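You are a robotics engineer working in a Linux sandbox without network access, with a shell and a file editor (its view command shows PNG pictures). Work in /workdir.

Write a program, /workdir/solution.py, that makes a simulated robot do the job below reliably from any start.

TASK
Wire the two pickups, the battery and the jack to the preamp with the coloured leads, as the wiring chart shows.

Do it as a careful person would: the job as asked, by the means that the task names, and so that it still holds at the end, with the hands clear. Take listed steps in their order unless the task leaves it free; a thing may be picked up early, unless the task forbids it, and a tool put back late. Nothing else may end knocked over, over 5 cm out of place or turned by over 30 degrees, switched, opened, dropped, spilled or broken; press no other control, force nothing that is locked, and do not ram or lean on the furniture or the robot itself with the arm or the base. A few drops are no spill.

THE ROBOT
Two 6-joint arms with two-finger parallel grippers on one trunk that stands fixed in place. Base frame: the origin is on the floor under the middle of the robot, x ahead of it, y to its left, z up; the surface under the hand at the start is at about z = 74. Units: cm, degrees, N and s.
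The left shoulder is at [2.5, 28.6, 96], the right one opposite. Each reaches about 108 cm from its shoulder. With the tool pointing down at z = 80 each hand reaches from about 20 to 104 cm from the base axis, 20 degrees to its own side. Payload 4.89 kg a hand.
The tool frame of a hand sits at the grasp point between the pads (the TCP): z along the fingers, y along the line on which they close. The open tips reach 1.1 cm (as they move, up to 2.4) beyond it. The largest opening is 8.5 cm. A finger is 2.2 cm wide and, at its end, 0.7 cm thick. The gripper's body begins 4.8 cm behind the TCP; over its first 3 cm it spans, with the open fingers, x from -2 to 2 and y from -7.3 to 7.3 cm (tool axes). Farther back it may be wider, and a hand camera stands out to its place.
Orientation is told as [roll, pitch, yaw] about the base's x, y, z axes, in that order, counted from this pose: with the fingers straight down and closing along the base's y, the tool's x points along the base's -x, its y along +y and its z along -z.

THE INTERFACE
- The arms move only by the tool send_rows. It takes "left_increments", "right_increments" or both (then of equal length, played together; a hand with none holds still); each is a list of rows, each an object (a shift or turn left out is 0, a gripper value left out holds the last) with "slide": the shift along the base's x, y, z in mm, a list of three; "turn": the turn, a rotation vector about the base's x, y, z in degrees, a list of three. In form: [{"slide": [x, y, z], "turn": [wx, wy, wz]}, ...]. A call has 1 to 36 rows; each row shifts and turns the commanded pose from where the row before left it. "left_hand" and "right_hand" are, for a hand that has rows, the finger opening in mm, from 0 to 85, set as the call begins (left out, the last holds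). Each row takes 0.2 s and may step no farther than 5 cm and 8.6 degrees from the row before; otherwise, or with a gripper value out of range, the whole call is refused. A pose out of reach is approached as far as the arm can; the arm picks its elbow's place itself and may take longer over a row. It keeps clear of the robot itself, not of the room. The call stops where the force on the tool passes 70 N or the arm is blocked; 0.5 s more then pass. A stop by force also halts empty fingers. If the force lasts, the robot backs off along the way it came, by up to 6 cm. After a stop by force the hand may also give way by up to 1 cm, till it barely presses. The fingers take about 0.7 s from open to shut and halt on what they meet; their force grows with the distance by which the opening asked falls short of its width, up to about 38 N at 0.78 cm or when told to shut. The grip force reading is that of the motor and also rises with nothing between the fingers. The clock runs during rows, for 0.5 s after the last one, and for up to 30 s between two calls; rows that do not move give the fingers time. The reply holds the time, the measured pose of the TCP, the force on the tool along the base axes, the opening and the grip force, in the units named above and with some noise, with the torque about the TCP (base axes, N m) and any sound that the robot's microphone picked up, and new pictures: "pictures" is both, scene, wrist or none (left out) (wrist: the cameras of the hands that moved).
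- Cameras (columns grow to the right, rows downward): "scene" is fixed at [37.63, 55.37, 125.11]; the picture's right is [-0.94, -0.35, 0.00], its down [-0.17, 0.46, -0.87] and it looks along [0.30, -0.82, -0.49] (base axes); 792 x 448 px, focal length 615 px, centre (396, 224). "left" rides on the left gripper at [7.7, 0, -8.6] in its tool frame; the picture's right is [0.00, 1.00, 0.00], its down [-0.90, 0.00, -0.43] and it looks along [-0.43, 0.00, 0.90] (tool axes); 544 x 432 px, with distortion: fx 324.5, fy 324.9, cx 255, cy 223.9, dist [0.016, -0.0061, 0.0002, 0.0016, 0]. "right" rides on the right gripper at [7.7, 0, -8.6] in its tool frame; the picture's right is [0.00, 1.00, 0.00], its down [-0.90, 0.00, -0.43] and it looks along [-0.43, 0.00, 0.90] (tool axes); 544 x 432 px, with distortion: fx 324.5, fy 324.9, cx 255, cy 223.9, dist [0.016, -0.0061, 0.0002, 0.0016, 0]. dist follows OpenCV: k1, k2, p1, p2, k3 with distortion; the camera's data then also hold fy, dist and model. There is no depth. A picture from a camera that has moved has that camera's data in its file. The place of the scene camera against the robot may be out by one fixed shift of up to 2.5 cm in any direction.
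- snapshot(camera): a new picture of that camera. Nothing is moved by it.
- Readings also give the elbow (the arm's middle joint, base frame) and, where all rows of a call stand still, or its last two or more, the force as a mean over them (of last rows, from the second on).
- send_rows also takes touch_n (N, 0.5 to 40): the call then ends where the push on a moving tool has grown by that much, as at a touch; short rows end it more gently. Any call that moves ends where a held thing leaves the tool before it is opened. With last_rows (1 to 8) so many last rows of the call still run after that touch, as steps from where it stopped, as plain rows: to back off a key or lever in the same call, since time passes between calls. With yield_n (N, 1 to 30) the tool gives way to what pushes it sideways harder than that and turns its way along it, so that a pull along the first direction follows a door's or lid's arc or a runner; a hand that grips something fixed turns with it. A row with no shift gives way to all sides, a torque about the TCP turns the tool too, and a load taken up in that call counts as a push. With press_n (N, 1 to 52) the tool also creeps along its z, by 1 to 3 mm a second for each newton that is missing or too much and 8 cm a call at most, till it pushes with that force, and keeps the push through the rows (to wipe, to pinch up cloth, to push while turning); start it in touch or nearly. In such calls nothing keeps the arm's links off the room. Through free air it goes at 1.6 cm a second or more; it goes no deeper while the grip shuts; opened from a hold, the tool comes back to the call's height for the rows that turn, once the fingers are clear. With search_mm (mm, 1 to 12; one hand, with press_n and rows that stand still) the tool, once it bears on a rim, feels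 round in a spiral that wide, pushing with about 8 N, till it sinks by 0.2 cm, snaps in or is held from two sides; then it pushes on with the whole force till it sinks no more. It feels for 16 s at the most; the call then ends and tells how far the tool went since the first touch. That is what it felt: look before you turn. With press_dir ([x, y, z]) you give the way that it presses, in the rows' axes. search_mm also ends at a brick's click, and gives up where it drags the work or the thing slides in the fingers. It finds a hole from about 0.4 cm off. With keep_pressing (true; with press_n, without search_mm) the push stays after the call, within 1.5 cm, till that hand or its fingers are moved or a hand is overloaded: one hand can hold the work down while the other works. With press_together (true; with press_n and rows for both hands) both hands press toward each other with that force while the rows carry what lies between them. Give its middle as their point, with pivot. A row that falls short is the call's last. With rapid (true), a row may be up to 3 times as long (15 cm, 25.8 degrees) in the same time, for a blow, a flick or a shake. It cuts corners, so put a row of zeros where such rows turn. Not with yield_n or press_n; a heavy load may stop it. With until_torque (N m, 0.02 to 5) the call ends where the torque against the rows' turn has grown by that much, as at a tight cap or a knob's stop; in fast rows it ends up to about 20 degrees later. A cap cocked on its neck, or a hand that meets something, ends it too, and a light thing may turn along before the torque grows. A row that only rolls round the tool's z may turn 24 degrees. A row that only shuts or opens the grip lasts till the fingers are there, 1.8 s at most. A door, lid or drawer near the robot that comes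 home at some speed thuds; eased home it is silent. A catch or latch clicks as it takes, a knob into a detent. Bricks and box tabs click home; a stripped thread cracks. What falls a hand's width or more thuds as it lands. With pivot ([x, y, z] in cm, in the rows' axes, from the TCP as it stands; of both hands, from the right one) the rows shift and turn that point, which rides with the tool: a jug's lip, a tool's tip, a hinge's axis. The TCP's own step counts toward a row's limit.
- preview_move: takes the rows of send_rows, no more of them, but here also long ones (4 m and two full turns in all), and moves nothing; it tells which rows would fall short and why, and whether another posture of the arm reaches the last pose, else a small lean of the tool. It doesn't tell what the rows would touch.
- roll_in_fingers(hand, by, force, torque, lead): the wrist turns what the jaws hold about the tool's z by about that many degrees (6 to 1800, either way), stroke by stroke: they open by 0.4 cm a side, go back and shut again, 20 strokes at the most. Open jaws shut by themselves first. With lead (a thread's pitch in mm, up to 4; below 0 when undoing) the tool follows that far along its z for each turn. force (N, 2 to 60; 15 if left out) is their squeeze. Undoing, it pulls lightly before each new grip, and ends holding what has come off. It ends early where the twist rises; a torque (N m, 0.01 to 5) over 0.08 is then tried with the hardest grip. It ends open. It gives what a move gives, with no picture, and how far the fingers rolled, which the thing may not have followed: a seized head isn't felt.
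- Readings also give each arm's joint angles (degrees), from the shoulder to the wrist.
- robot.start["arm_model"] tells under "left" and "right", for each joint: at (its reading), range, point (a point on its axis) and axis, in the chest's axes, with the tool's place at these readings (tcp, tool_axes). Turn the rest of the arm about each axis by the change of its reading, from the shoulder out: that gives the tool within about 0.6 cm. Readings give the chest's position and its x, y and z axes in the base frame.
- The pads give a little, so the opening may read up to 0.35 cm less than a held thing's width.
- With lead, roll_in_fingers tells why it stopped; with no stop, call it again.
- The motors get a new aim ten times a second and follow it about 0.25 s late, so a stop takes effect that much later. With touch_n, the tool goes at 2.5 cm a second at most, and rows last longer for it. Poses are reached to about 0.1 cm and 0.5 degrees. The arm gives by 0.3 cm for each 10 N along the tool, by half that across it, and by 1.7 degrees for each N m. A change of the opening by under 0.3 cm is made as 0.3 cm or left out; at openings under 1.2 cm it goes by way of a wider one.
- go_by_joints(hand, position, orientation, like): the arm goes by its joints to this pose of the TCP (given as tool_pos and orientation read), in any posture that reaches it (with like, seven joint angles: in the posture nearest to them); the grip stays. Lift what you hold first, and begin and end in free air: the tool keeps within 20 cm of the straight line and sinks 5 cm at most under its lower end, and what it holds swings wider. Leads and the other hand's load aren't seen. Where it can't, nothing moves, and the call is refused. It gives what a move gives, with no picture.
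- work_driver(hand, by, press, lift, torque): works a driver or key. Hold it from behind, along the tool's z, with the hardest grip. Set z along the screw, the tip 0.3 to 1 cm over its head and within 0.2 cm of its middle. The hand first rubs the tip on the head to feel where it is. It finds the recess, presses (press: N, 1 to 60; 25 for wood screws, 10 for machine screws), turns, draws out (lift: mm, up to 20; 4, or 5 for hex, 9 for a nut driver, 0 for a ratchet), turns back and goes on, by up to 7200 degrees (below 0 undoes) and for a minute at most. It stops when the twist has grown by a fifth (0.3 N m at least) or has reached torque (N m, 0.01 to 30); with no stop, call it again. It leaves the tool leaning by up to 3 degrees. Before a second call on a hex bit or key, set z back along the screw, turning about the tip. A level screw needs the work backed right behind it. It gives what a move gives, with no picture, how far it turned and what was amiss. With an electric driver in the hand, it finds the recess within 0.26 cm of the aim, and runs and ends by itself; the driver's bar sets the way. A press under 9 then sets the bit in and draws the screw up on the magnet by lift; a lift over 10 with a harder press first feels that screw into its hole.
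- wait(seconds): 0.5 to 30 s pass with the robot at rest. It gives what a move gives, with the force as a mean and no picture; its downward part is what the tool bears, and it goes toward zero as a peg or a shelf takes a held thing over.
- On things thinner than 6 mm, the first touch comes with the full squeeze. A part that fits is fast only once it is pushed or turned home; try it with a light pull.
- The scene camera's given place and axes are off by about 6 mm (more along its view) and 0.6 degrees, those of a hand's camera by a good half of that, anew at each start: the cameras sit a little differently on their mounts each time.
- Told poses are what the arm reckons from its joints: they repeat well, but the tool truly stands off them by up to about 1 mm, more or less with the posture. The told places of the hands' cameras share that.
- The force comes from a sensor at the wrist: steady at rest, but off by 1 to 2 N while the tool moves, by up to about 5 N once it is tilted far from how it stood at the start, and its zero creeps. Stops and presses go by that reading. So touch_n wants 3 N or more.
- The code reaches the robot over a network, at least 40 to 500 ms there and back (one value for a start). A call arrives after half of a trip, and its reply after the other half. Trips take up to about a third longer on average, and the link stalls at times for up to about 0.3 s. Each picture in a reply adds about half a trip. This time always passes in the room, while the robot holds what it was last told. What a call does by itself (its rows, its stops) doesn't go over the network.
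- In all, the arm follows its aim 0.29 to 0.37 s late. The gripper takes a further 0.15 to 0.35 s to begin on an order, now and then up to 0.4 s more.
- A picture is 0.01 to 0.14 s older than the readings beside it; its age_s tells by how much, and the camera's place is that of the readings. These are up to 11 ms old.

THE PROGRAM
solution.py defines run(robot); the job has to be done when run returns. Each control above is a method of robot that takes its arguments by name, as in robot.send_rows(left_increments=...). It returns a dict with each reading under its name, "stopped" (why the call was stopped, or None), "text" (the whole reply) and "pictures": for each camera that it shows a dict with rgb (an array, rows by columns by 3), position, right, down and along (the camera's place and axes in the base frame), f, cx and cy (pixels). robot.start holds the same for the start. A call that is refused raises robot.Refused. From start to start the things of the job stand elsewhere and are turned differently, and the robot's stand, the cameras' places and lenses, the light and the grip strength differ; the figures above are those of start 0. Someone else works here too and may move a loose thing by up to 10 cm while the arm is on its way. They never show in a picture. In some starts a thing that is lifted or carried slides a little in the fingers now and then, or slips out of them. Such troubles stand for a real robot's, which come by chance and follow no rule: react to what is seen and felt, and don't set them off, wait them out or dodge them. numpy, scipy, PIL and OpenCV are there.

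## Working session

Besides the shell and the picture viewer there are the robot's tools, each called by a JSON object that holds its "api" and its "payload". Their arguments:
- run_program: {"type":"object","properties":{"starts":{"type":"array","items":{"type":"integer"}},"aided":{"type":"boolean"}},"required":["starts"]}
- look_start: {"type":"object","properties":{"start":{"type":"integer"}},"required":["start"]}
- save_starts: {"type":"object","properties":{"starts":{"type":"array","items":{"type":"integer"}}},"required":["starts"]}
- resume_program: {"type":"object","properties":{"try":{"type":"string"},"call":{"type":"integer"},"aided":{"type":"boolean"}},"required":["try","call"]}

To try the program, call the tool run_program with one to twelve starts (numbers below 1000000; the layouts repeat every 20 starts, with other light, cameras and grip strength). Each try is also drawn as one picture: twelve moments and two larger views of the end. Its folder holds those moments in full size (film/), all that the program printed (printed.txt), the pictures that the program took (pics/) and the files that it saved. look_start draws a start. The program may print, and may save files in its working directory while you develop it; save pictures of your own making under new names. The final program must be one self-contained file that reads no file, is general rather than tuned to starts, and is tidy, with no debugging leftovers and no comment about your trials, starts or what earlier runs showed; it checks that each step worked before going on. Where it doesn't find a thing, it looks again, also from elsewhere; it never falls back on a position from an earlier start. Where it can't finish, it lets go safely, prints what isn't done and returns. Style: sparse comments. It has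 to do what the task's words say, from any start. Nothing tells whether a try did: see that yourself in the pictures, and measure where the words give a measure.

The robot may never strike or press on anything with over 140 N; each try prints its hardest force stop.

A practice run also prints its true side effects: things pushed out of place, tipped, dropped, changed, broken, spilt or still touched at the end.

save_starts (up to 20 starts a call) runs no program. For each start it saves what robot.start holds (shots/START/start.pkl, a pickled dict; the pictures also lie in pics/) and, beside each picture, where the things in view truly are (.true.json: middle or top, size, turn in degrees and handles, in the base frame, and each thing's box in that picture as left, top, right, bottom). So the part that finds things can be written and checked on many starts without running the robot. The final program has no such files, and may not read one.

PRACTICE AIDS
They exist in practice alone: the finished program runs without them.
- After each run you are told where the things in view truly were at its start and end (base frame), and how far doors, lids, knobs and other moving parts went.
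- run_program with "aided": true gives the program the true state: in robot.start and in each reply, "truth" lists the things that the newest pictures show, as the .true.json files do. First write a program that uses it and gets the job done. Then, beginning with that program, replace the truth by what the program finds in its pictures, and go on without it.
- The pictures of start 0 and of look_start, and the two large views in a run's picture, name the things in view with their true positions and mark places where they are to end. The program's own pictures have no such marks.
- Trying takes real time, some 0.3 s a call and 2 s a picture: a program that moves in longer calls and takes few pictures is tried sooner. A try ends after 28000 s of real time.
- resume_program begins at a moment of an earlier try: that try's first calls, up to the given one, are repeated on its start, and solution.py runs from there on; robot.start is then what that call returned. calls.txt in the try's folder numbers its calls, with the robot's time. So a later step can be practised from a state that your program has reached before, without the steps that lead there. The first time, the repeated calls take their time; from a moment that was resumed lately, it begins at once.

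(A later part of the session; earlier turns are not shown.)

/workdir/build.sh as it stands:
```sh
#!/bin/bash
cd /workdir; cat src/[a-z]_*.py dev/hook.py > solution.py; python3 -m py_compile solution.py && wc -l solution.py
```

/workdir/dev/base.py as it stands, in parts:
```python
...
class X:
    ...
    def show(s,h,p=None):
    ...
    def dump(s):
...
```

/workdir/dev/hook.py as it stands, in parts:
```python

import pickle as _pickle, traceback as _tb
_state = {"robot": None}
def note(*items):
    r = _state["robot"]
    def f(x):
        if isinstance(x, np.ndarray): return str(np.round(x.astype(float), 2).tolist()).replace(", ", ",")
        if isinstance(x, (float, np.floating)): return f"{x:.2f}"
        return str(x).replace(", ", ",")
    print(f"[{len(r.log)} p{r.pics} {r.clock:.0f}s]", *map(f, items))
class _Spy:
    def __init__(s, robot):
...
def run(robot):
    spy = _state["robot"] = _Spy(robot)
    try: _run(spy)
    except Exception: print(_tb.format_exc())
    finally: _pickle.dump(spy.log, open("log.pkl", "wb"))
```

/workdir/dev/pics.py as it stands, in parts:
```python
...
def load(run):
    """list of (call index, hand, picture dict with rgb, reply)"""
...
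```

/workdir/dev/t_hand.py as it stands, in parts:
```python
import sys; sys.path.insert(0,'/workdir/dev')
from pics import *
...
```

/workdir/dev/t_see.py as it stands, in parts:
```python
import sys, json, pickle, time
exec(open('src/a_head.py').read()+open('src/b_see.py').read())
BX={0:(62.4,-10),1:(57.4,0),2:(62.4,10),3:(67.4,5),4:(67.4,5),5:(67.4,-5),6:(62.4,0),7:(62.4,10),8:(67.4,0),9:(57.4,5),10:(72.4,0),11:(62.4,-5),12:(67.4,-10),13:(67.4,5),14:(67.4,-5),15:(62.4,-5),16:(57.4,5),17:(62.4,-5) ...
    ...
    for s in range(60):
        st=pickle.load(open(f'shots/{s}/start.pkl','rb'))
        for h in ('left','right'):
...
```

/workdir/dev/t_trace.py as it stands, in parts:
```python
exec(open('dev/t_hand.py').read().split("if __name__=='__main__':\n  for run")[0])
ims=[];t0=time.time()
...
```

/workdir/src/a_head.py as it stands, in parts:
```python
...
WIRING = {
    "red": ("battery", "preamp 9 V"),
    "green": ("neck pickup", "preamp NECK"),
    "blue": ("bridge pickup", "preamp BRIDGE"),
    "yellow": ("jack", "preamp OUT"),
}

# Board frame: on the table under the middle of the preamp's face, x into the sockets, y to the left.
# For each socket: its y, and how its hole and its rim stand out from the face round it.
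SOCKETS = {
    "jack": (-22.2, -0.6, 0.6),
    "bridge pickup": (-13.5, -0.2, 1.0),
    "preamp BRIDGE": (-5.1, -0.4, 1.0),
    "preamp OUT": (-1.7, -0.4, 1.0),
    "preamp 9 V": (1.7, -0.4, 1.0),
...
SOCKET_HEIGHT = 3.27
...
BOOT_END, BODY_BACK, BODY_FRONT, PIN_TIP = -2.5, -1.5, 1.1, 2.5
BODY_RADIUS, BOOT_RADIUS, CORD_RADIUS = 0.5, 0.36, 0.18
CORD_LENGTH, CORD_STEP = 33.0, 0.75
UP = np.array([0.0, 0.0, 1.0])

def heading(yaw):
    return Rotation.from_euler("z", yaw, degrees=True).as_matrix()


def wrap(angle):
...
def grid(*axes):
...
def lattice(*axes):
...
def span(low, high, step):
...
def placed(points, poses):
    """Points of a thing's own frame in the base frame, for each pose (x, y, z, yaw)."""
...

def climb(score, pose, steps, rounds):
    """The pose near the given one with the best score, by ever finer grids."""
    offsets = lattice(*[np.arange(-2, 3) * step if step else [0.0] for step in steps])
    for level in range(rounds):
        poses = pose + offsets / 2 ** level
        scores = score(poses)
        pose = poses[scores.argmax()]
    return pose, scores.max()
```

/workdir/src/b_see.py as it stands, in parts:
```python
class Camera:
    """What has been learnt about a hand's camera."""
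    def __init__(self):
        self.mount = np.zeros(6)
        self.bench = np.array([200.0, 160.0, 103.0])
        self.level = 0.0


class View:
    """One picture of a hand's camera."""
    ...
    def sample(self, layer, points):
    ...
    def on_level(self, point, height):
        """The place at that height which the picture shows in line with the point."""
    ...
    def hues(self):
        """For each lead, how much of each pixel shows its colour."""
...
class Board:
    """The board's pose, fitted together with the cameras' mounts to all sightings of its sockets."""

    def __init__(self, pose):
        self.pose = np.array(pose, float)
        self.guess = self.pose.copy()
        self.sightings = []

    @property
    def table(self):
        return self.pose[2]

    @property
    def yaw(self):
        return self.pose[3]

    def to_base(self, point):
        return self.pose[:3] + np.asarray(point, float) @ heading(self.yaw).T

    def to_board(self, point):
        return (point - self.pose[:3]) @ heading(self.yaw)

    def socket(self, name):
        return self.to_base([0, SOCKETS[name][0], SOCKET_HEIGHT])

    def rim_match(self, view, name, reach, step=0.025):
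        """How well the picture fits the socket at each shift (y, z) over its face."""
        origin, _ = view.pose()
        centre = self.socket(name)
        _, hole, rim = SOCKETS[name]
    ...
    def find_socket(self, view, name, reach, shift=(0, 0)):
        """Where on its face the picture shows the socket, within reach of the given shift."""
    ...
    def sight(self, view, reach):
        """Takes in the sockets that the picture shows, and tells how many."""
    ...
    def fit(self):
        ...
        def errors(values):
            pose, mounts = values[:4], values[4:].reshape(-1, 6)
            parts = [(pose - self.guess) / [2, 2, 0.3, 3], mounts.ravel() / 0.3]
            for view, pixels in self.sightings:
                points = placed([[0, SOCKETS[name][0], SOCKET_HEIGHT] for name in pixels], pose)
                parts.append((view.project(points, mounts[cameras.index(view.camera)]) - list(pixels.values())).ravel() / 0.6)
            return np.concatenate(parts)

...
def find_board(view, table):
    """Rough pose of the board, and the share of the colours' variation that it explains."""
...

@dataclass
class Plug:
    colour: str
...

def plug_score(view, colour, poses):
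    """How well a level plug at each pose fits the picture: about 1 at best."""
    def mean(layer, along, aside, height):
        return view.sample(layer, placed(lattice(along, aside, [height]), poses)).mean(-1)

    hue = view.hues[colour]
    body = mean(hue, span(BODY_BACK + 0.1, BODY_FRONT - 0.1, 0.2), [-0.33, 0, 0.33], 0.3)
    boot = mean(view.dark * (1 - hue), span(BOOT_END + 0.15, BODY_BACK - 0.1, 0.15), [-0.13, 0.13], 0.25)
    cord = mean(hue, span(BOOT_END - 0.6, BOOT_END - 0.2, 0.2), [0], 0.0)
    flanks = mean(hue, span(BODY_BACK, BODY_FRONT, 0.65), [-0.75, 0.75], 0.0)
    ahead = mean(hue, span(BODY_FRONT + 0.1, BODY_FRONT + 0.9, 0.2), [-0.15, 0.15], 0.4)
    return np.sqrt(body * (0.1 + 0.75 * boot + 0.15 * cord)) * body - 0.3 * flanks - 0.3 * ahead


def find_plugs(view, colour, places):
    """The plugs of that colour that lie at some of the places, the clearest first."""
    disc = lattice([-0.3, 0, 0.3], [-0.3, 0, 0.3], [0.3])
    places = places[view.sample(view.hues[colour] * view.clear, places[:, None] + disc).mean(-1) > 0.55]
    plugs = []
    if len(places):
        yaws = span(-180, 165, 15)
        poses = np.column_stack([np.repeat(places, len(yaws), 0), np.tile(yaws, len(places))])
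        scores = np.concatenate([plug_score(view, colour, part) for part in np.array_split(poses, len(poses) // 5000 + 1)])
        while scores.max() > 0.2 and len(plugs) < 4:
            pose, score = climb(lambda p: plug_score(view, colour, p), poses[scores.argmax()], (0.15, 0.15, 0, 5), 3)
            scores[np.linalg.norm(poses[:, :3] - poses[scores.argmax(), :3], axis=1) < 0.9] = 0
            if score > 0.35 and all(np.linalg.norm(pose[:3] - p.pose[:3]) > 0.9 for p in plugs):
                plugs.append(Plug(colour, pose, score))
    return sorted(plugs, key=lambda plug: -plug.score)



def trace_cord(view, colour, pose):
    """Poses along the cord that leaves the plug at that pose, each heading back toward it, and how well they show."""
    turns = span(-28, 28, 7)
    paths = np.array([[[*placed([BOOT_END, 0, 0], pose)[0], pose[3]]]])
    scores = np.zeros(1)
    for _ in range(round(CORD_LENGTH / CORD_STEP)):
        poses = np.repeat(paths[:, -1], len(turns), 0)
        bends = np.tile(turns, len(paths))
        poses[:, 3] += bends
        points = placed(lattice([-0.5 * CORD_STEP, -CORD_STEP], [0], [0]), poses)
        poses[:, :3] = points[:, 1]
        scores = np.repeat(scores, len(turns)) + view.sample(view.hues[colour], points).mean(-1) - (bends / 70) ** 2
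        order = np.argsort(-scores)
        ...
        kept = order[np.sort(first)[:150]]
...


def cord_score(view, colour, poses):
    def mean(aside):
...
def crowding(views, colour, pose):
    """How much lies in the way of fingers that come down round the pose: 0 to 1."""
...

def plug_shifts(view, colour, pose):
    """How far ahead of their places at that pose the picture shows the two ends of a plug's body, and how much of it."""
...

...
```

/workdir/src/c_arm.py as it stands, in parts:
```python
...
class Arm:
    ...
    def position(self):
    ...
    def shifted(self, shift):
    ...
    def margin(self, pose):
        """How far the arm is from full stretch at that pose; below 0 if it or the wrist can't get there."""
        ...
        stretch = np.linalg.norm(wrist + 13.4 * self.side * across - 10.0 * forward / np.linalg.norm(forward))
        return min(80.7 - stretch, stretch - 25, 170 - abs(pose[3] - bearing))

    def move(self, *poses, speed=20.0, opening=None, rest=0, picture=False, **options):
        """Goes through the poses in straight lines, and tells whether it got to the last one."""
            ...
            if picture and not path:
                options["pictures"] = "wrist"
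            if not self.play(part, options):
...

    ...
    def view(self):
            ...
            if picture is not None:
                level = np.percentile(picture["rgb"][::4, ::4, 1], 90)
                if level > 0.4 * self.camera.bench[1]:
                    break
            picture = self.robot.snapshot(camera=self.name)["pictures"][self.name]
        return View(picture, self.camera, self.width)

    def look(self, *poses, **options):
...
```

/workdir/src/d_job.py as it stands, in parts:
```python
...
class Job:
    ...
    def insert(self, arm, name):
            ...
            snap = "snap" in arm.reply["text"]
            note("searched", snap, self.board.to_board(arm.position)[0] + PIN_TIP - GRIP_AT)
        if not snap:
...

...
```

View /workdir/tmp/m.png

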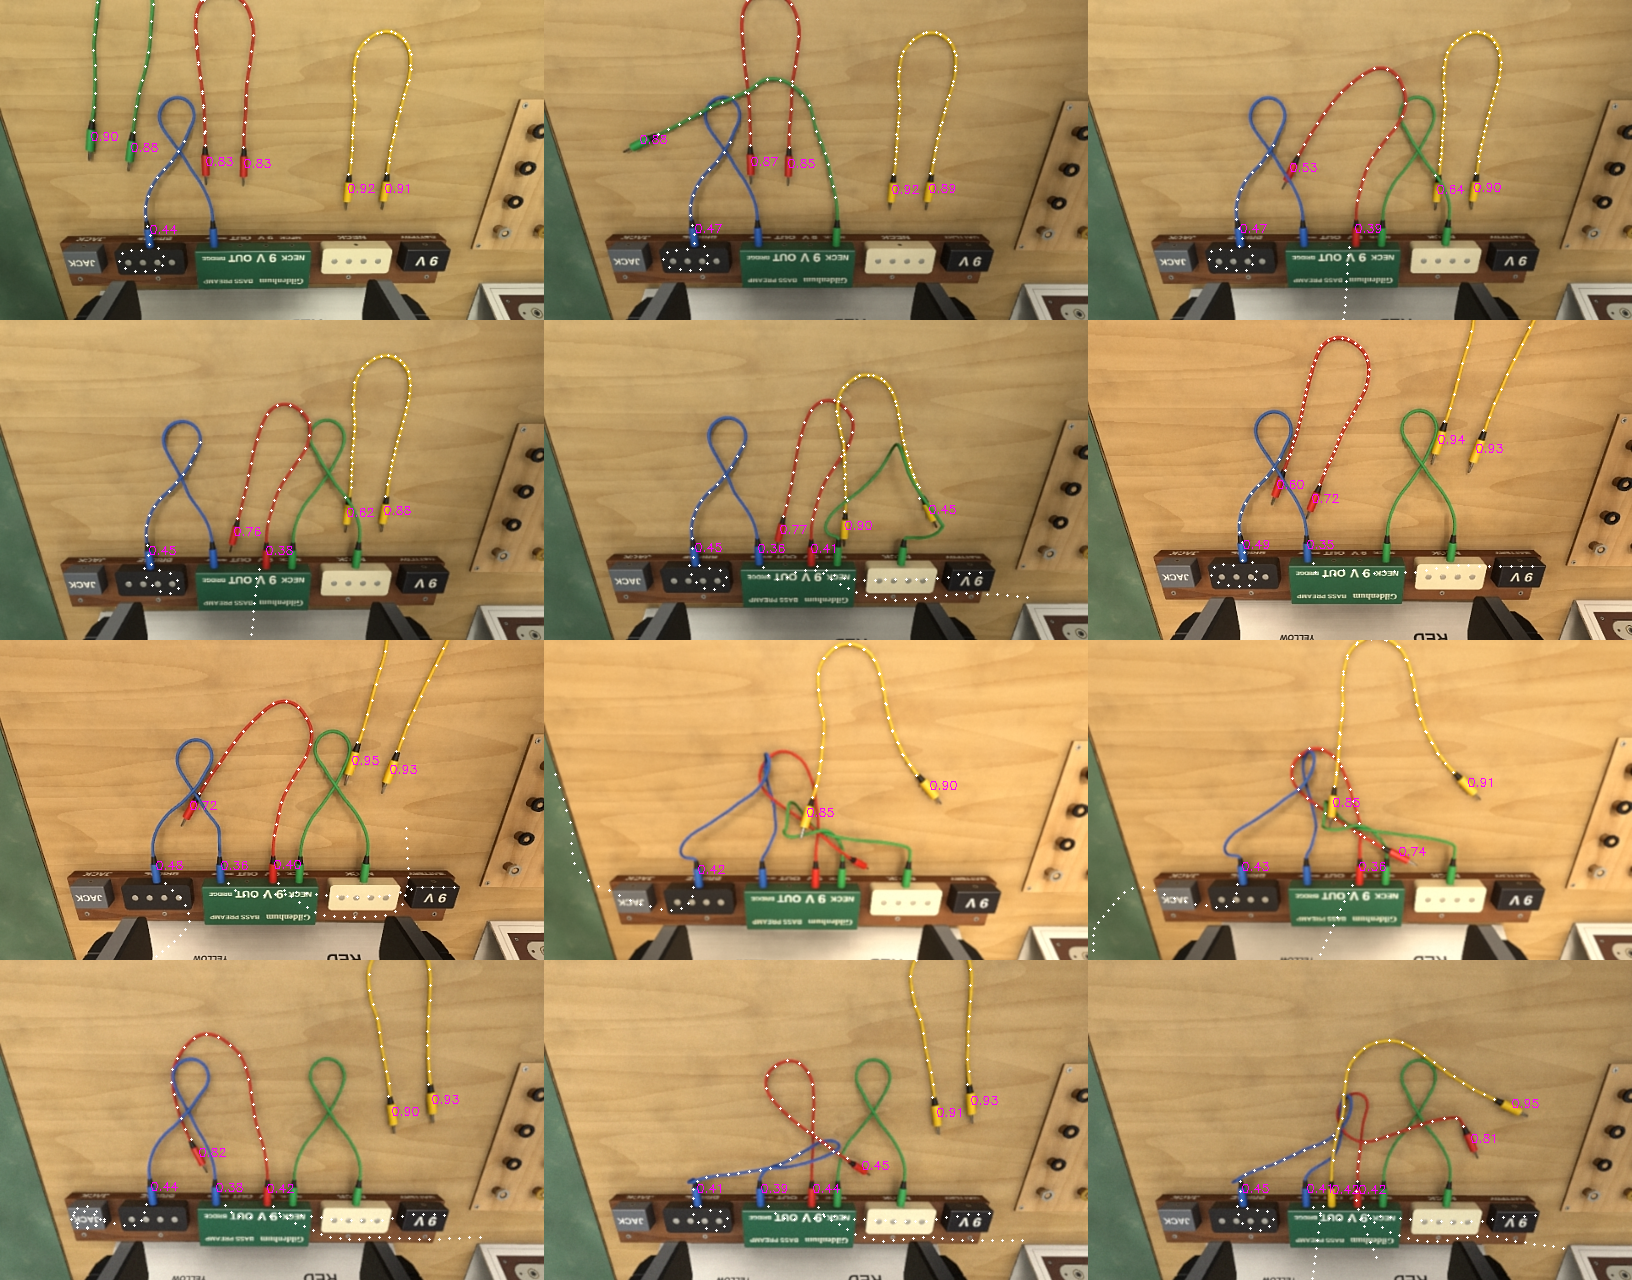

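```bash
cd /workdir && cp -r src tmp/src_naive && python3 - <<'E'
s=open('src/b_see.py').read()
s=s.replace('''        self.level = 0.0
''','')
s=s.replace('''        self.sightings = []

''','''        self.sightings, self.touches = [], []

''')
s=s.replace('''        return self.to_base([0, SOCKETS[name][0], SOCKET_HEIGHT])
''','''        return self.to_base([0, SOCKETS[name][0], SOCKET_HEIGHT])

    def seat(self, name):
        """The pose of a plug that is home in the socket."""
        return np.array([*self.to_base([-BODY_FRONT, SOCKETS[name][0], SOCKET_HEIGHT]), self.yaw])
''')
s=s.replace('''parts = [(pose - self.guess) / [2, 2, 0.3, 3], mounts.ravel() / 0.3]''','''parts = [(pose - self.guess) / [2, 2, 0.4, 3], mounts.ravel() / 0.3, (pose[2] - np.array(self.touches)) / 0.06]''')
s=s.replace('''to all sightings of its sockets."""''','''to sightings of its sockets and touches on the table."""''')
a=s.index('@dataclass\nclass Plug'); b=s.index('def plug_score')
s=s[:a]+s[b:]
a=s.index('def find_plugs'); b=s.index('def trace_cord')
s=s[:a]+'''def find_plugs(view, colour, places):
    """Score and pose of the plugs of that colour that lie at some of the places, the clearest first."""
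    disc = lattice([-0.3, 0, 0.3], [-0.3, 0, 0.3], [0.3])
    places = places[view.sample(view.hues[colour] * view.clear, places[:, None] + disc).mean(-1) > 0.5]
    plugs = []
    if len(places):
        yaws = span(-180, 165, 15)
        poses = np.column_stack([np.repeat(places, len(yaws), 0), np.tile(yaws, len(places))])
        scores = np.concatenate([plug_score(view, colour, part) for part in np.array_split(poses, len(poses) // 5000 + 1)])
        while scores.max() > 0.2 and len(plugs) < 5:
            start = poses[scores.argmax()]
            pose, score = climb(lambda p: plug_score(view, colour, p), start, (0.15, 0.15, 0, 5), 3)
            scores[(distance(poses, start) < 0.9) & (np.abs(wrap(poses[:, 3] - start[3])) < 120)] = 0
            if score > 0.35 and not any(distance(pose, p) < 0.9 and abs(wrap(pose[3] - p[3])) < 120 for _, p in plugs):
                plugs.append((score, pose))
    return sorted(plugs, key=lambda plug: -plug[0])


'''+s[b:]
s=s.replace('''"""Poses along the cord that leaves the plug at that pose, each heading back toward it, and how well they show."""''','''"""Poses along the cord that leaves the plug at that pose, each heading back toward the plug."""''')
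s=s.replace('''    paths = np.array([[[*placed([BOOT_END, 0, 0], pose)[0], pose[3]]]])''','''    paths = ahead(pose, BOOT_END)[None, None]''')
a=s.index('def plug_shifts')
s=s[:a]+'''def body_shifts(view, colour, pose):
    """How far ahead of their places at that pose the picture shows the two ends of a plug's body."""
    shifts = span(-1.8, 1.8, 0.03)

    def steps(along, height):
        hue = view.sample(view.hues[colour], placed(lattice(along + shifts, [-0.15, 0, 0.15], [height]), pose))
        return np.convolve(hue.reshape(-1, 3).mean(-1), np.r_[np.ones(12), 0, -np.ones(12)], "valid")

    return shifts[12 + steps(BODY_BACK, BOOT_RADIUS).argmax()], shifts[12 + steps(BODY_FRONT, BODY_RADIUS).argmin()]


def body_cover(view, layer, pose, aside=(-0.2, 0, 0.2)):
    return view.sample(layer, placed(lattice(span(BODY_BACK + 0.3, BODY_FRONT - 0.3, 0.1), aside, [0.4]), pose)).mean()


def body_shows(view, colour, pose):
    hue = view.hues[colour] * view.clear
    return body_cover(view, hue, pose) - body_cover(view, hue, pose, (-1.1, 1.1)) > 0.35
'''
open('src/b_see.py','w').write(s)
s=open('src/a_head.py').read()
s=s.replace('''def climb(''','''def ahead(pose, along):
    return np.concatenate([placed([along, 0, 0], pose)[..., 0, :], pose[..., 3:]], -1)


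def distance(a, b):
    """Seen from above."""
    return np.linalg.norm(a[..., :2] - b[..., :2], axis=-1)


def climb(''')
open('src/a_head.py','w').write(s)
E
git mv 2>/dev/null; mv src/c_arm.py src/d_arm.py; rm src/d_job.py
cat > src/c_scene.py <<'E'


@dataclass(eq=False)
class End:
    """A loose end of a lead: its plug's pose, and its cord from there on. A hidden plug is placed by its cord."""
    colour: str
    plug: np.ndarray
    cord: np.ndarray
    seen: bool = True

    @property
    def middle(self):
        return self.cord[len(self.cord) // 2]


class Scene:
    """The leads as some pictures from above show them."""

    def __init__(self, board, views, seated):
        self.board, self.views = board, views
        self.open = {colour: [name for name in names if name not in seated] for colour, names in WIRING.items()}
        self.ends = {colour: self.find_ends(colour) for colour, names in self.open.items() if names}

    def find_ends(self, colour):
        board, count = self.board, len(self.open[colour])
        places = board.to_base(lattice(span(-33, -0.7, 0.3), span(-36, 45, 0.3), [BODY_RADIUS]))
        seats = [board.seat(name) for name in WIRING[colour] if name not in self.open[colour]]
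        found = []
        for view in self.views:
            for score, plug in find_plugs(view, colour, places):
                on_board = board.to_board(ahead(plug, BOOT_END)[:3])[0] > -0.3
                if not on_board and all(distance(view.on_level(seat[:3], plug[2]), plug) > 2 for seat in seats):
                    shown, cord = self.follow(view, colour, plug)
                    if shown > 0.2:
                        found.append((score + shown, End(colour, plug, cord)))
        ends = []
        for _, end in sorted(found, key=lambda item: -item[0]):
            if len(ends) < count and not any(self.same(end, other) for other in ends):
                ends.append(end)
        known = seats + [end.plug for end in ends]
        if len(known) == 1:
            _, cord = max((self.follow(view, colour, known[0]) for view in self.views), key=lambda item: item[0])
            cord = cord[::-1] + [0, 0, 0, 180]
            ends.append(End(colour, ahead(cord[0], -BOOT_END), cord, seen=False))
        return ends

    @staticmethod
    def same(end, other):
        gap = distance(end.plug, other.plug)
        return gap < 0.9 or gap < 3 and distance(end.cord[:12], other.cord[:12]).max() < 1.2 or \
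            gap < 1.6 and abs(wrap(end.plug[3] - other.plug[3])) > 150

    def follow(self, view, colour, plug):
        cord = trace_cord(view, colour, np.append(view.on_level(plug[:3], self.board.table + 0.25), plug[3]))
        on_bench = self.board.to_board(cord[:, :3])[:, 0] < 0
        return np.mean(view.sample(view.hues[colour], cord[:, :3]) * on_bench), cord

    def other_plug(self, end):
        seats = [self.board.seat(name) for name in WIRING[end.colour] if name not in self.open[end.colour]]
        return (seats + [other.plug for other in self.ends[end.colour] if other is not end])[0]

    def buried(self, colour):
        """The length of the lead's cord over which other leads lie."""
        cord = self.ends[colour][0].cord
        points = placed(lattice(span(-CORD_STEP, 0, 0.15), [-0.15, 0, 0.15], [0]), cord).reshape(-1, 3, 3)
        lengths = []
        for view in self.views:
            own, foreign = (view.sample(layer, points).max(-1) for layer in (view.hues[colour], view.foreign(colour)))
            lengths.append(0.125 * np.sum((own < 0.25) & (foreign > 0.4)))
        return max(lengths)

    def room(self, end, points):
        """For each point, how far it is from things that stay when that end is taken up, and from the bench's edge."""
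        step, corner = 0.25, np.array([-40.0, -40.0])
        cells = self.board.to_base(grid(span(-40, 0, step), span(-40, 50, step), [0.25])[:, :, 0])

        def cell(places):
            return np.clip(np.round((self.board.to_board(places[..., :3])[..., :2] - corner) / step), 0, np.array(cells.shape[:2]) - 1).astype(np.int32)

        seen, taken = np.zeros((2, *cells.shape[:2]), bool)
        for view in self.views:
            own = cv2.dilate(view.hues[end.colour], np.ones((5, 5))) > 0.2
            clear = view.sample(view.clear, cells) > 0.99
            seen |= clear
            taken |= clear & (view.sample(view.clutter * ~own, cells) > 0.4)
        taken = (taken | ~seen).astype(np.uint8)
        off_bench = cv2.morphologyEx(taken, cv2.MORPH_OPEN, np.ones((11, 11)))
        cv2.polylines(taken, [cell(end.cord[len(end.cord) // 2:])[:, ::-1].copy()], False, 1)
        cv2.line(taken, *cell(placed(lattice([BOOT_END, PIN_TIP], [0], [0]), self.other_plug(end)))[:, ::-1].tolist(), 1, 4)
        rows, columns = np.moveaxis(cell(points), -1, 0)
        return [step * cv2.distanceTransform(1 - mask, cv2.DIST_L2, 5)[rows, columns] for mask in (taken, off_bench)]
E
python3 - <<'E'
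s=open('/workdir/src/d_arm.py').read()
s=s.replace('''    @property
    def pose(self):
        """The commanded pose."""''','''    @property
    def clicked(self):
        return any(line.startswith("heard") and "snap" in line for line in self.reply["text"].splitlines())

    @property
    def pose(self):
        """The commanded pose."""''')
s=s.replace('''        return min(80.7 - stretch, stretch - 25, 170 - abs(pose[3] - bearing))
''','''        return min(80.7 - stretch, stretch - 25, 170 - abs(pose[3] - bearing), 32 + self.side * pose[1])

    def turned(self, pose):
        """The same pose with the yaw that suits the wrist."""
        return max((pose + [0, 0, 0, wrap(pose[3]) - pose[3] + turn, 0] for turn in (0, -360, 360)), key=self.margin)

    def nearest(self, pose):
        """The pose, drawn toward the shoulder till it is within reach."""
        inward = np.r_[(self.base - pose[:3])[:2] / distance(self.base, pose), 0, 0, 0]
        poses = [self.turned(pose + step * inward) for step in range(25)]
        return next((near for near in poses if self.margin(near) > 0), poses[0])
''')
s=s.replace('''                level = np.percentile(picture["rgb"][::4, ::4, 1], 90)
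                if level > 0.4 * self.camera.bench[1]:
                    break
''','''                if np.percentile(picture["rgb"][::4, ::4, 1], 90) > 0.4 * self.camera.bench[1]:
                    break
''')
open('/workdir/src/d_arm.py','w').write(s)
E
cat > src/e_job.py <<'E'


TABLE = 74.0            # roughly; it is then measured
FINGER_REACH = 2.41     # from the TCP to the tips of nearly shut fingers
HANG = FINGER_REACH - BODY_RADIUS   # from the TCP down to a plug that was taken from the table
GRIP_AT = -0.5          # along the plug
AJAR = 1.8              # opening with which the fingers come down and let go
CARRY = 9.5             # height of the TCP over the table while it carries
LOOP_DEPTH = 20.0       # how far in front of the sockets a connected lead can come to lie on a plug
MOST_STEPS = 60


@dataclass
class Grip:
    """A place to take hold of a loose end: its pose on the table, and how far it is behind the plug's middle."""
    pose: np.ndarray
    back: float

    @property
    def on_plug(self):
        return self.back < -BODY_BACK


@dataclass
class Hold:
    arm: Arm
    end: End
    grip: Grip
    level: bool


class Job:
    def __init__(self, robot):
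        self.arms = [Arm(robot, "left"), Arm(robot, "right")]
        self.arm = None
        self.board = None
        self.seated, self.pressed = set(), set()
        self.failures = []
        self.moved = []

    # Poses

    def pose(self, x, y, z, yaw=0.0, tilt=0.0):
        return np.array([*self.board.to_base([x, y, z]), self.board.yaw + yaw, tilt])

    def over(self, arm, place, height):
        return arm.turned(np.array([*place[:2], self.board.table + height, place[3], 0]))

    def at_socket(self, name, depth):
        """The hand's pose with the pin of its plug that deep in the socket."""
        return self.pose(GRIP_AT - PIN_TIP + depth, SOCKETS[name][0], SOCKET_HEIGHT + HANG)

    def depth(self, arm):
        return self.board.to_board(arm.position)[0] + PIN_TIP - GRIP_AT

    def reaches(self, arm, place):
        return min(arm.margin(self.over(arm, place, height)) for height in (FINGER_REACH, CARRY)) > 0.3

    def arms_for(self, name):
        """The arms that can push a plug into the socket, the one at work first."""
        arms = [arm for arm in self.arms if arm.margin(self.at_socket(name, 2.5) + [0, 0, 3, 0, 0]) > 0]
        return sorted(arms, key=lambda arm: arm is not self.arm) or [max(self.arms, key=lambda arm: arm.margin(self.at_socket(name, 0)))]

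    def park(self, arm):
        rise = max(TABLE + 14 - arm.pose[2], 0)
        arm.move(arm.shifted([0, 0, rise]), np.array([38, 54 * arm.side, TABLE + 30, 0, 0]), opening=8.5)

    def use(self, arm):
        if self.arm is not arm:
            self.park(self.arms[arm is self.arms[0]])
            self.arm = arm
        return arm

    # Looking

    def survey(self):
        """Finds the board, and fits the mounts of both hands' cameras to its sockets."""
        for arm in self.arms[::-1]:
            self.use(arm)
            for x, y in ((62, 6 * arm.side), (54, 0), (68, 16 * arm.side), (62, -12 * arm.side)):
                view = arm.look(np.array([x, y, TABLE + 30, 0, 10]), opening=8.5)
                arm.camera.bench = np.median(view.rgb[60:200, 130:400], (0, 1))
                if self.board is None:
                    pose, score = find_board(View(view.picture, arm.camera), TABLE)
                    note("board", pose, score)
                    self.board = Board(pose) if score > 0.55 else None
                if self.board is not None:
                    break
            else:
                return False
            bench = self.board.to_base(lattice(span(-14, -2, 0.5), span(-20, 20, 0.5), [0]))
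            arm.camera.bench = np.median(view.sample(view.rgb, bench[view.sample(view.clear, bench) > 0.99]), 0)
            y, sighted = 4 * arm.side, False
            for pose in ((-9, y, 13, 0, 30), (-3.5, y, 7.5, 35, 12), (-3.5, y, 7.5, -35, 12), (-3, y, 7, 0, 28), (-5, y, 6.5, 0, 0)):
                count = self.board.sight(arm.look(arm.nearest(self.pose(*pose))), 1.0 if sighted else 1.6)
                sighted |= count > 0
                note("calib", arm.name, count, self.board.pose, arm.camera.mount)
        return len(self.board.sightings) > 1

    def look_over(self, poses):
        arm = self.arm
        poses = sorted((arm.nearest(self.pose(*pose)) for pose in poses), key=lambda pose: distance(pose, arm.pose))
        return [arm.look(pose, opening=8.5) for pose in poses]

    def look_at_socket(self, name):
        """How far the socket's plug stands out from home, or None if it has none."""
        arm = self.use(self.arms_for(name)[0])
        view = arm.look(arm.nearest(self.pose(-2.5, SOCKETS[name][0], 10.5)), opening=8.5)
        seat = self.board.seat(name)
        gap = -body_shifts(view, COLOURS[name], seat)[0]
        shows = body_shows(view, COLOURS[name], ahead(seat, -max(gap, 0)))
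        note("socket", name, shows, gap)
        return gap if shows else None

    def check_sockets(self, names):
        """Looks closely at the sockets and presses home what stands out. Tells whether all was as thought."""
        before = set(self.seated)
        for name in names:
            gap = self.look_at_socket(name)
            if gap is not None and gap > (0.45 if name in self.pressed else 0.25):
                self.seated.discard(name)
                self.press_home(name, gap)
                return False
            self.seated.discard(name) if gap is None else self.seated.add(name)
        return self.seated == before

    def holds_true(self, hold):
        """Whether the plug sits in the fingers as it should, with no other cord."""
        arm, colour = hold.arm, hold.end.colour
        if not (hold.grip.on_plug and hold.level and abs(arm.width - 2 * BODY_RADIUS) < 0.15):
            return False
        view = arm.view()
        pose = ahead(np.append(arm.position - HANG * UP, arm.pose[3]), -GRIP_AT)
        back, front = body_shifts(view, colour, pose)
        foreign = body_cover(view, view.foreign(colour), pose)
        note("in hand", back, front, foreign)
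        return abs(back + front) < 0.7 and abs(front - back) < 0.22 and foreign < 0.1

    # Taking up and putting down

    def failed(self, colour, place):
        return sum(other == colour and distance(place, spot) < 1.2 for other, spot in self.failures)

    def beside_board(self, place):
        return self.board.to_board(placed(lattice([-1.2, 1.2], [-3.4, 3.4], [0]), place))[:, 0].max() > -0.3

    def grips(self, scene, end):
        """Places to take the end by, with their costs, the best first."""
        options = [(0.0, 0.6, Grip(ahead(end.plug, GRIP_AT), -GRIP_AT))] if end.seen else []
        options += [(1 + 0.05 * k, 3.0, Grip(end.cord[k], k * CORD_STEP - BOOT_END)) for k in range(3, 28, 2)]
        costs = [(cost + weight * crowding(scene.views, end.colour, grip.pose) + 0.9 * self.failed(end.colour, grip.pose), grip)
                 for cost, weight, grip in options
                 if not self.beside_board(grip.pose) and any(self.reaches(arm, grip.pose) for arm in self.arms)]
        return sorted(costs, key=lambda item: item[0])

    def refind(self, view, colour, grip, reach):
        if grip.on_plug:
            plug = ahead(grip.pose, grip.back)
            plugs = find_plugs(view, colour, plug[:3] + lattice(span(-reach, reach, 0.3), span(-reach, reach, 0.3), [0]))
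            if not plugs:
                return None
            _, plug = max(plugs, key=lambda item: item[0] - 0.15 * distance(item[1], plug) - abs(wrap(item[1][3] - plug[3])) / 500)
            return Grip(ahead(plug, GRIP_AT), grip.back)
        poses = np.array([[*point, grip.pose[3] + turn] for turn in span(-30, 30, 10)
                          for point in placed(lattice([0], span(-reach, reach, 0.1), [0]), grip.pose)])
        start = poses[(cord_score(view, colour, poses) - 0.1 * distance(poses, grip.pose)).argmax()]
        pose, score = climb(lambda p: cord_score(view, colour, p), start, (0.04, 0.04, 0, 2.5), 2)
        return Grip(pose, grip.back) if score > 0.45 else None

    def look_closer(self, arm, colour, grip):
        """The grip as seen from straight above and from the hand's place over it, and how crowded it is."""
        top = arm.look(arm.nearest(self.over(arm, ahead(grip.pose, 5.5), 11)), opening=8.5)
        first = self.refind(top, colour, grip, 2.1)
        if first is None or not self.reaches(arm, first.pose):
            return None, 1.0
        near = arm.look(self.over(arm, first.pose, 8), opening=5)
        second = self.refind(near, colour, first, 1.5)
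        if second is None:
            return None, 1.0
        # What is raised off the table shows too far ahead in the slanting view.
        grip = second if distance(first.pose, second.pose) < 0.3 else first
        crowded = max(crowding([top, near], colour, grip.pose), self.beside_board(grip.pose))
        note("closer", colour, grip.back, grip.pose - self.board.pose, distance(first.pose, second.pose), crowded)
        return grip, crowded

    def take(self, scene, end, arms):
        """Takes the end by its plug or, where that is hemmed in, by its cord, and lifts it."""
        for _, rough in self.grips(scene, end)[:3]:
            arm = self.use(next(arm for arm in arms + self.arms if self.reaches(arm, rough.pose)))
            grip, crowded = self.look_closer(arm, end.colour, rough)
            if grip is not None and crowded < 0.4 + 0.35 * self.failed(end.colour, rough.pose) * (not grip.on_plug):
                hold = self.grasp(arm, end, grip)
                if hold is None:
                    self.failures.append((end.colour, grip.pose))
                return hold
            self.failures += [(end.colour, rough.pose)] * (1 if grip is None or not grip.on_plug else 2)
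            if grip is None:
                break
        return None

    def lower(self, arm, place):
        """Down till the fingers touch; tells how high over the table that is."""
        arm.move(self.over(arm, place, FINGER_REACH + 0.7), touch_n=4) and \
            arm.move(self.over(arm, place, FINGER_REACH - 0.6), speed=0.8, touch_n=4)
        return arm.position[2] - FINGER_REACH - self.board.table

    def grasp(self, arm, end, grip):
        arm.move(self.over(arm, grip.pose, 7.5), opening=AJAR if grip.on_plug else 1.4, rest=3)
        height = self.lower(arm, grip.pose)
        note("lowered", height, arm.force)
        if height < 0.7:
            self.board.touches.append(self.board.table + height)
            self.board.fit()
            arm.grip(0)
            note("gripped", arm.width, arm.force)
            low, high = (0.8, 1.15) if grip.on_plug else (0.08, 0.55)
            if low < arm.width < high:
                if arm.move(self.over(arm, grip.pose, CARRY), touch_n=6, picture=grip.on_plug) and arm.width > low:
                    return Hold(arm, end, grip, height < 0.25)
                self.lower(arm, grip.pose)
        self.let_go(arm)
        return None

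    def let_go(self, arm):
        arm.grip(AJAR)
        top = arm.shifted([0, 0, max(self.board.table + CARRY + 1 - arm.pose[2], 0)])
        if not arm.move(top, touch_n=6):
            arm.grip(4)
            arm.move(top, touch_n=12)

    def carry(self, hold, *poses, picture=False):
        """Tells whether the end got there. If it snags, it is brought back and let go."""
        arm = hold.arm
        arrived = arm.move(*poses, touch_n=7, picture=picture)
        lost = arm.width < (0.6 if hold.grip.on_plug else 0.08)
        if arrived and not lost:
            return True
        note("carry ended", lost, arm.width, arm.force)
        if not lost:
            self.failures.append((hold.end.colour, hold.grip.pose))
            arm.move(arm.shifted([0, 0, self.board.table + CARRY - arm.pose[2]]), self.over(arm, hold.grip.pose, CARRY), touch_n=10)
            self.lower(arm, arm.pose)
        self.let_go(arm)
        return False

    def resting_place(self, scene, hold, nearest, takers):
        """The best pose on bare bench for the held end's plug, no nearer to the sockets than told."""
        end, board = hold.end, self.board
        places = board.to_base(lattice(span(-32, -nearest, 0.75), span(-28, 36, 1.0), [0]))
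        outward = places - end.middle[:3]
        yaws = np.clip(wrap(np.degrees(np.arctan2(outward[:, 1], outward[:, 0])) - board.yaw), -110, 110) + board.yaw
        poses = np.vstack([np.column_stack([places, yaws + turn]) for turn in (0, -20, 20)])
        along = np.r_[span(BOOT_END - 1, PIN_TIP - 0.5, 0.5), -hold.grip.back, BOOT_END - 5]
        free, inside = scene.room(end, placed(lattice(along, [0], [0]), poses))
        sockets = np.mean([board.socket(name) for name in scene.open[end.colour]], 0)
        costs = (-np.minimum(free[:, :-1].min(-1), 3.5) + 1.5 * np.maximum(4.5 - inside[:, :-1].min(-1), 0)
                 + 0.5 * np.maximum(2 - inside[:, -1], 0)
                 + 0.08 * np.abs(distance(poses, end.middle) - 16)
                 + 0.04 * distance(poses, sockets) + 0.01 * distance(poses, end.plug)
                 + 0.5 * np.maximum(distance(poses, scene.other_plug(end)) - 31, 0)
                 + np.repeat([0, 0.15, 0.15], len(places)))
        for pose in poses[np.argsort(costs)]:
            if self.reaches(hold.arm, ahead(pose, -hold.grip.back)) and any(self.reaches(arm, ahead(pose, 3)) for arm in takers):
                return pose
        return end.plug

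    def set_aside(self, scene, hold, nearest, takers):
        arm = hold.arm
        pose = self.resting_place(scene, hold, nearest, takers)
        note("aside", hold.end.colour, pose - self.board.pose)
        place = ahead(pose, -hold.grip.back)
        if self.carry(hold, self.over(arm, place, CARRY)):
            self.lower(arm, place)
            self.let_go(arm)
        self.moved.append(hold.end.colour)

    # Plugging in

    def push(self, arm, force):
        arm.move(arm.shifted(heading(self.board.yaw) @ [2.5, 0, 0]), speed=0.8, touch_n=force)
        note("pushed", force, self.depth(arm), arm.force)
        return arm.clicked

    def unload(self, arm):
        arm.move(np.r_[arm.position, arm.pose[3:]], rest=2)

    def insert(self, hold, name):
        """Tells whether the hand is rid of the plug; if not, it is back at carrying height."""
        arm = hold.arm
        before = self.at_socket(name, -1.2)
        above = self.over(arm, before, CARRY)
        if not self.carry(hold, above, before, picture=True):
            return True
        if self.holds_true(hold):
            found = self.board.find_socket(arm.view(), name, 0.4)
            shift = np.zeros(5) if found is None else np.r_[0.7 * (found - self.board.socket(name)), 0, 0]
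            arm.move(self.at_socket(name, -0.5) + shift, speed=3, rest=1)
            arm.move(self.at_socket(name, 0.8) + shift, speed=1, touch_n=6)
            entered = self.depth(arm) > 0.55
            note("entered", name, shift[:3], self.depth(arm), arm.force)
            if entered:
                clicked = arm.clicked or self.push(arm, 22) or self.push(arm, 32)
            else:
                arm.move(rest=10, press_n=28, search_mm=4, press_dir=heading(self.board.yaw)[:, 0].tolist())
                clicked = arm.clicked
                note("searched", self.depth(arm))
            self.unload(arm)
            clicked |= arm.clicked
            if clicked or entered:
                self.let_go(arm)
                if clicked:
                    self.seated.add(name)
                return True
            arm.move(before, touch_n=12)
        self.failures.append((hold.end.colour, hold.grip.pose))
        arm.move(arm.shifted([0, 0, above[2] - arm.pose[2]]), touch_n=7)
        return False

    def press_home(self, name, gap):
        """Pushes a plug that stands out of its socket on its shoulder, so that it can't slide in the fingers."""
        arm = self.arm
        pose = self.pose(BODY_BACK - BODY_FRONT - gap - 1.3, SOCKETS[name][0], SOCKET_HEIGHT + HANG)
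        arm.move(self.over(arm, pose, CARRY), opening=AJAR, rest=3)
        if arm.move(pose, touch_n=4):
            arm.grip(0)
            note("regripped", arm.width)
            if arm.width > 0.4:
                self.push(arm, 22) or self.push(arm, 36)
                self.unload(arm)
                self.pressed.add(name)
        self.let_go(arm)

    # Choosing what to do

    def in_the_way(self, scene, colour):
        """The other leads' loose ends on the half of the bench where this lead comes to lie."""
        side = np.sign(sum(SOCKETS[name][0] for name in WIRING[colour]))
        ends = [end for other, ends in scene.ends.items() if other != colour for end in ends]
        places = [self.board.to_board(end.plug[:3]) for end in ends]
        return [end for end, (x, y, _) in zip(ends, places) if x > -LOOP_DEPTH and -2 < side * y < 28 and self.grips(scene, end)]

    def depth_in_pile(self, scene, colour):
        return min(scene.buried(colour), 0.5) - 0.3 * (self.moved[-1:] == [colour])

    def socket_for(self, scene, end):
        """The socket that leaves the lead untwisted."""
        right_to_left = sorted(scene.open[end.colour], key=lambda name: SOCKETS[name][0])
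        turn = end.cord[-1, 3] - end.cord[0, 3] + wrap(end.plug[3]) - wrap(scene.other_plug(end)[3])
        return right_to_left[-1 if turn > 0 else 0]

    def connect(self, scene, colour):
        def cost(end):
            name, other = self.socket_for(scene, end), scene.other_plug(end)
            grips = self.grips(scene, end)
            strand = np.linspace(ahead(self.board.seat(name), -6), end.middle, 20)
            return (2 * (grips[0][0] if grips else 99)
                    + 1.2 * (not any(self.reaches(arm, end.plug) for arm in self.arms_for(name)))
                    + 0.2 * max(5 - distance(strand, other).min(), 0)
                    + 0.04 * max(distance(self.board.seat(name), other) - 30, 0))

        end = min(scene.ends[colour], key=cost)
        name = self.socket_for(scene, end)
        arms = self.arms_for(name)
        note("connect", colour, name)
        hold = self.take(scene, end, arms)
        if hold is not None and not (hold.arm in arms and self.holds_true(hold) and self.insert(hold, name)):
            self.set_aside(scene, hold, 9, arms)

    def step(self):
        """Does the next thing, and tells whether the job is done."""
        views = self.look_over([(-21, 14, 34), (-21, -13, 34)])
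        filled = {name for name, colour in COLOURS.items() if any(body_shows(view, colour, self.board.seat(name)) for view in views)}
        if not self.check_sockets(sorted(filled ^ self.seated)):
            return False
        if len(self.seated) == len(SOCKETS):
            return self.check_sockets(sorted(SOCKETS, key=lambda name: -self.arm.side * SOCKETS[name][0]))
        scene = Scene(self.board, views, self.seated)
        if any(sum(end.seen for end in scene.ends[colour]) < len(scene.open[colour]) for colour in scene.ends):
            scene = Scene(self.board, views + self.look_over([(-24, 0, 24), (-9, 12, 22), (-9, -12, 22)]), self.seated)
        note_scene(self, scene)
        colours = [colour for colour, ends in scene.ends.items() if ends]
        if not colours:
            return False
        ways = {colour: self.in_the_way(scene, colour) for colour in colours}
        colour = min(colours, key=lambda colour: 10 * len(scene.open[colour]) + len(ways[colour]) +
                     self.depth_in_pile(scene, colour) + 0.005 * lead_span(colour))
        if not ways[colour]:
            self.connect(scene, colour)
            return False
        end = min(ways[colour], key=lambda end: self.grips(scene, end)[0][0] + 2 * self.depth_in_pile(scene, end.colour) -
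                  0.005 * lead_span(end.colour))
        hold = self.take(scene, end, [self.arm])
        if hold is not None:
            self.set_aside(scene, hold, LOOP_DEPTH + 2, self.arms)
        return False

    def run(self):
        done = self.survey() and any(self.step() for _ in range(MOST_STEPS))
        self.park(self.arm)
        if done:
            print("All four leads are connected.")
        else:
            print("Not done: no plug is home in", ", ".join(name for name in SOCKETS if name not in self.seated))


def run(robot):
    Job(robot).run()
E
python3 - <<'E'
s=open('/workdir/src/a_head.py').read()
s=s.replace('''
# Board frame:''','''COLOURS = {name: colour for colour, names in WIRING.items() for name in names}

# Board frame:''')
s=s.replace('''def heading(yaw):''','''def lead_span(colour):
    first, second = WIRING[colour]
    return abs(SOCKETS[first][0] - SOCKETS[second][0])


def heading(yaw):''')
open('/workdir/src/a_head.py','w').write(s)
s=open('/workdir/dev/hook.py').read()
s=s.replace('''    print(f"[{len(r.log)} p{r.pics} {r.clock:.0f}s]", *map(f, items))
''','''    with open("notes.txt", "a") as out: print(f"[{len(r.log)} {r.clock:.0f}s]", *map(f, items), file=out)
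def note_scene(job, scene):
    r = _state["robot"]; b = job.board
    note("SCENE", *[f"{c[0].upper()}" + "".join("(%.0f,%.0f,%.0f%s)" % (*(e.plug - b.pose)[:2], wrap(e.plug[3]), "" if e.seen else "?") for e in es) + ("b%.1f" % scene.buried(c) if es else "") for c, es in scene.ends.items()])
    _state.setdefault("scenes", []).append(dict(call=len(r.log), board=b.pose, cams={a.name: (a.camera.mount, a.camera.bench) for a in job.arms}, seated=set(job.seated), ends={c: [(e.plug, e.cord, e.seen) for e in es] for c, es in scene.ends.items()}))
''')
s=s.replace('''    finally: _pickle.dump(spy.log, open("log.pkl", "wb"))''','''    finally:
        _pickle.dump(spy.log, open("log.pkl", "wb")); _pickle.dump(_state.get("scenes"), open("scenes.pkl", "wb"))
        print(len(spy.log), "calls", spy.pics, "pictures", len(_state.get("scenes", [])), "scenes")''')
open('/workdir/dev/hook.py','w').write(s)
E
./build.sh
cat > dev/t_scene.py <<'E'
import sys; sys.path.insert(0,'/workdir/dev')
import pickle, time, json
src=open('solution.py').read().split('import pickle as _pickle')[0]
exec(src)
def note(*a): print('   ',*[np.round(x,1) if isinstance(x,(np.ndarray,float)) else x for x in a])
BX={0:(62.4,-10),1:(57.4,0),2:(62.4,10),3:(67.4,5),4:(67.4,5),5:(67.4,-5),6:(62.4,0),7:(62.4,10),8:(67.4,0),9:(57.4,5),10:(72.4,0),11:(62.4,-5),12:(67.4,-10),13:(67.4,5),14:(67.4,-5),15:(62.4,-5),16:(57.4,5),17:(62.4,-5),18:(62.4,10),19:(62.4,0)}
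def truth_board(s): return np.array([BX[s%20][0]+14.12,BX[s%20][1],74,0])
def mk(p,s):
    c=Camera();v=View(p,c);b=Board(truth_board(s))
    W=b.to_base(lattice(span(-25,-2,1),span(-25,25,1),[0]));m=v.sample(v.clear,W)>.99
    c.bench=np.median(v.sample(v.rgb,W[m]),0);return v
if __name__=='__main__':
  for s in map(int,sys.argv[1:]):
    st=pickle.load(open(f'shots/{s}/start.pkl','rb'))
    class Rb: start=st
    J=Job(Rb);J.board=Board(truth_board(s));J.arm=J.arms[0];t0=time.time()
    sc=Scene(J.board,[mk(st['pictures'][h],s) for h in ('left','right')],set());b=J.board
    print(s,*[f"{c[0].upper()}" + "".join("(%.0f,%.0f,%.0f%s)" % (*(e.plug - b.pose)[:2], wrap(e.plug[3]), "" if e.seen else "?") for e in es) + ("b%.1f" % sc.buried(c) if es else "") for c, es in sc.ends.items()], '%.1fs'%(time.time()-t0))
    for c,es in sc.ends.items():
        for e in es[:1]:
            g=J.grips(sc,e); arm=J.arms[int(e.plug[1]<0)]
            print('    ',c,J.socket_for(sc,e),[(round(float(k),1),x.back) for k,x in g[:2]],(J.resting_place(sc,Hold(arm,e,g[0][1],True),22,J.arms)-b.pose).round(0),'%.1fs'%(time.time()-t0))
E
python3 dev/t_scene.py 0 1 2 7 12 16 19
```

```text
1069 solution.py
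0 R(-11,-4,-2)(-11,-9,-2)b0.0 G(-10,-16,29)(-8,-20,28)b0.0 B(-5,12,-2)(-4,17,-2)b0.4 Y 1.3s
     red battery [(0.0, 0.5), (1.1, 4.75)] [-24. -16.   0. -64.] 1.4s
     green neck pickup [(0.1, 0.5), (1.3, 6.25)] [-22. -15.   0.  72.] 1.4s
     blue bridge pickup [(0.0, 0.5), (1.1, 4.75)] [-22.  29.   0.  87.] 1.4s
1 R(-10,-3,19)(-9,-7,18)b0.5 G(-16,-11,-20)(-52,2,160?)b0.5 B(-10,8,6)(-10,3,6)b0.0 Y(-8,21,-28)(-10,17,-29)b0.0 1.7s
     red battery [(0.0, 0.5), (1.1, 4.75)] [-22. -23.   0. -90.] 1.8s
     green preamp NECK [(0.6, 0.5), (1.6, 12.25)] [-22.  16.   0.  80.] 1.8s
     blue preamp BRIDGE [(0.0, 0.5), (1.1, 4.75)] [-22. -23.   0. -96.] 1.9s
     yellow preamp OUT [(0.0, 0.5), (1.1, 4.75)] [ -22.   13.    0. -100.] 1.9s
2 R(-7,-1,4)(-6,-5,5)b0.0 G(-9,-17,-9)(-9,-22,-9)b0.0 B(-6,11,-1)(-6,6,-1)b0.4 Y(-15,15,-5)(-16,10,-2)b0.0 1.5s
     red battery [(0.0, 0.5), (1.2, 6.25)] [-28.   1.   0.  90.] 1.5s
     green neck pickup [(0.1, 0.5), (1.2, 4.75)] [-28.   1.   0.  94.] 1.6s
     blue preamp BRIDGE [(0.0, 0.5), (1.1, 4.75)] [-29.  -5.   0. -88.] 1.6s
     yellow jack [(0.6, 0.5), (1.4, 7.75)] [-28.  -2.   0. -95.] 1.7s
7 R(-11,-7,-35)(-8,-3,-30)b0.5 G(-8,-24,-29)(-6,-20,-29)b0.0 B(-6,6,4)(-7,11,10)b3.8 Y(-17,15,1)(-17,11,4)b0.0 1.5s
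     red preamp 9 V [(0.0, 0.5), (1.1, 4.75)] [-22.  23.   0.  82.] 1.6s
     green preamp NECK [(0.0, 0.5), (1.2, 4.75)] [-25.  -5.   0.  98.] 1.6s
     blue bridge pickup [(0.0, 0.5), (1.1, 4.75)] [-25.  -8.   0. -93.] 1.7s
     yellow preamp OUT [(0.0, 0.5), (1.1, 4.75)] [-22.  15.   0.   7.] 1.7s
12 R(-5,-7,-6)(-5,-2,-6)b0.2 G(-9,-16,22)(-8,-21,21)b0.0 B(-13,-1,4)(-13,-5,6)b1.8 Y(-13,14,-30)(-11,18,-29)b0.0 1.5s
     red preamp 9 V [(0.0, 0.5), (1.2, 4.75)] [-22.  12.   0.  88.] 1.6s
     green neck pickup [(0.0, 0.5), (1.2, 4.75)] [-22. -13.   0.  72.] 1.6s
     blue preamp BRIDGE [(0.4, 0.5), (1.1, 4.75)] [-22. -14.   0. -47.] 1.7s
     yellow jack [(0.0, 0.5), (1.2, 4.75)] [-22.   9.   0. -68.] 1.7s
16 R(-10,-6,11)(-9,-11,10)b0.0 G(-7,-16,-5)(-8,-21,-5)b0.0 B(-4,3,12)(-6,7,14)b0.0 Y(-15,11,10)(-14,6,14)b0.6 1.2s
     red battery [(0.0, 0.5), (1.1, 4.75)] [-26.  -3.   0.  82.] 1.3s
     green neck pickup [(0.1, 0.5), (1.2, 4.75)] [-26.  -2.   0.  71.] 1.3s
     blue bridge pickup [(0.0, 0.5), (1.1, 4.75)] [ -27.   -4.    0. -110.] 1.4s
     yellow preamp OUT [(0.6, 0.5), (1.2, 4.75)] [-24.  -3.   0. -43.] 1.4s
19 R(-8,-10,36)(-11,-6,35)b0.0 G B(-7,10,-2)(-10,5,-4)b2.2 Y(-15,7,-2)(-14,13,-1)b2.1 1.3s
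     red preamp 9 V [(0.1, 0.5), (1.1, 4.75)] [-22.  21.   0.  84.] 1.3s
     blue preamp BRIDGE [(0.0, 0.5), (1.1, 4.75)] [-22.  28.   0.  79.] 1.3s
     yellow jack [(0.6, 0.5), (1.8, 13.75)] [-22.  22.   0.  51.] 1.4s
```

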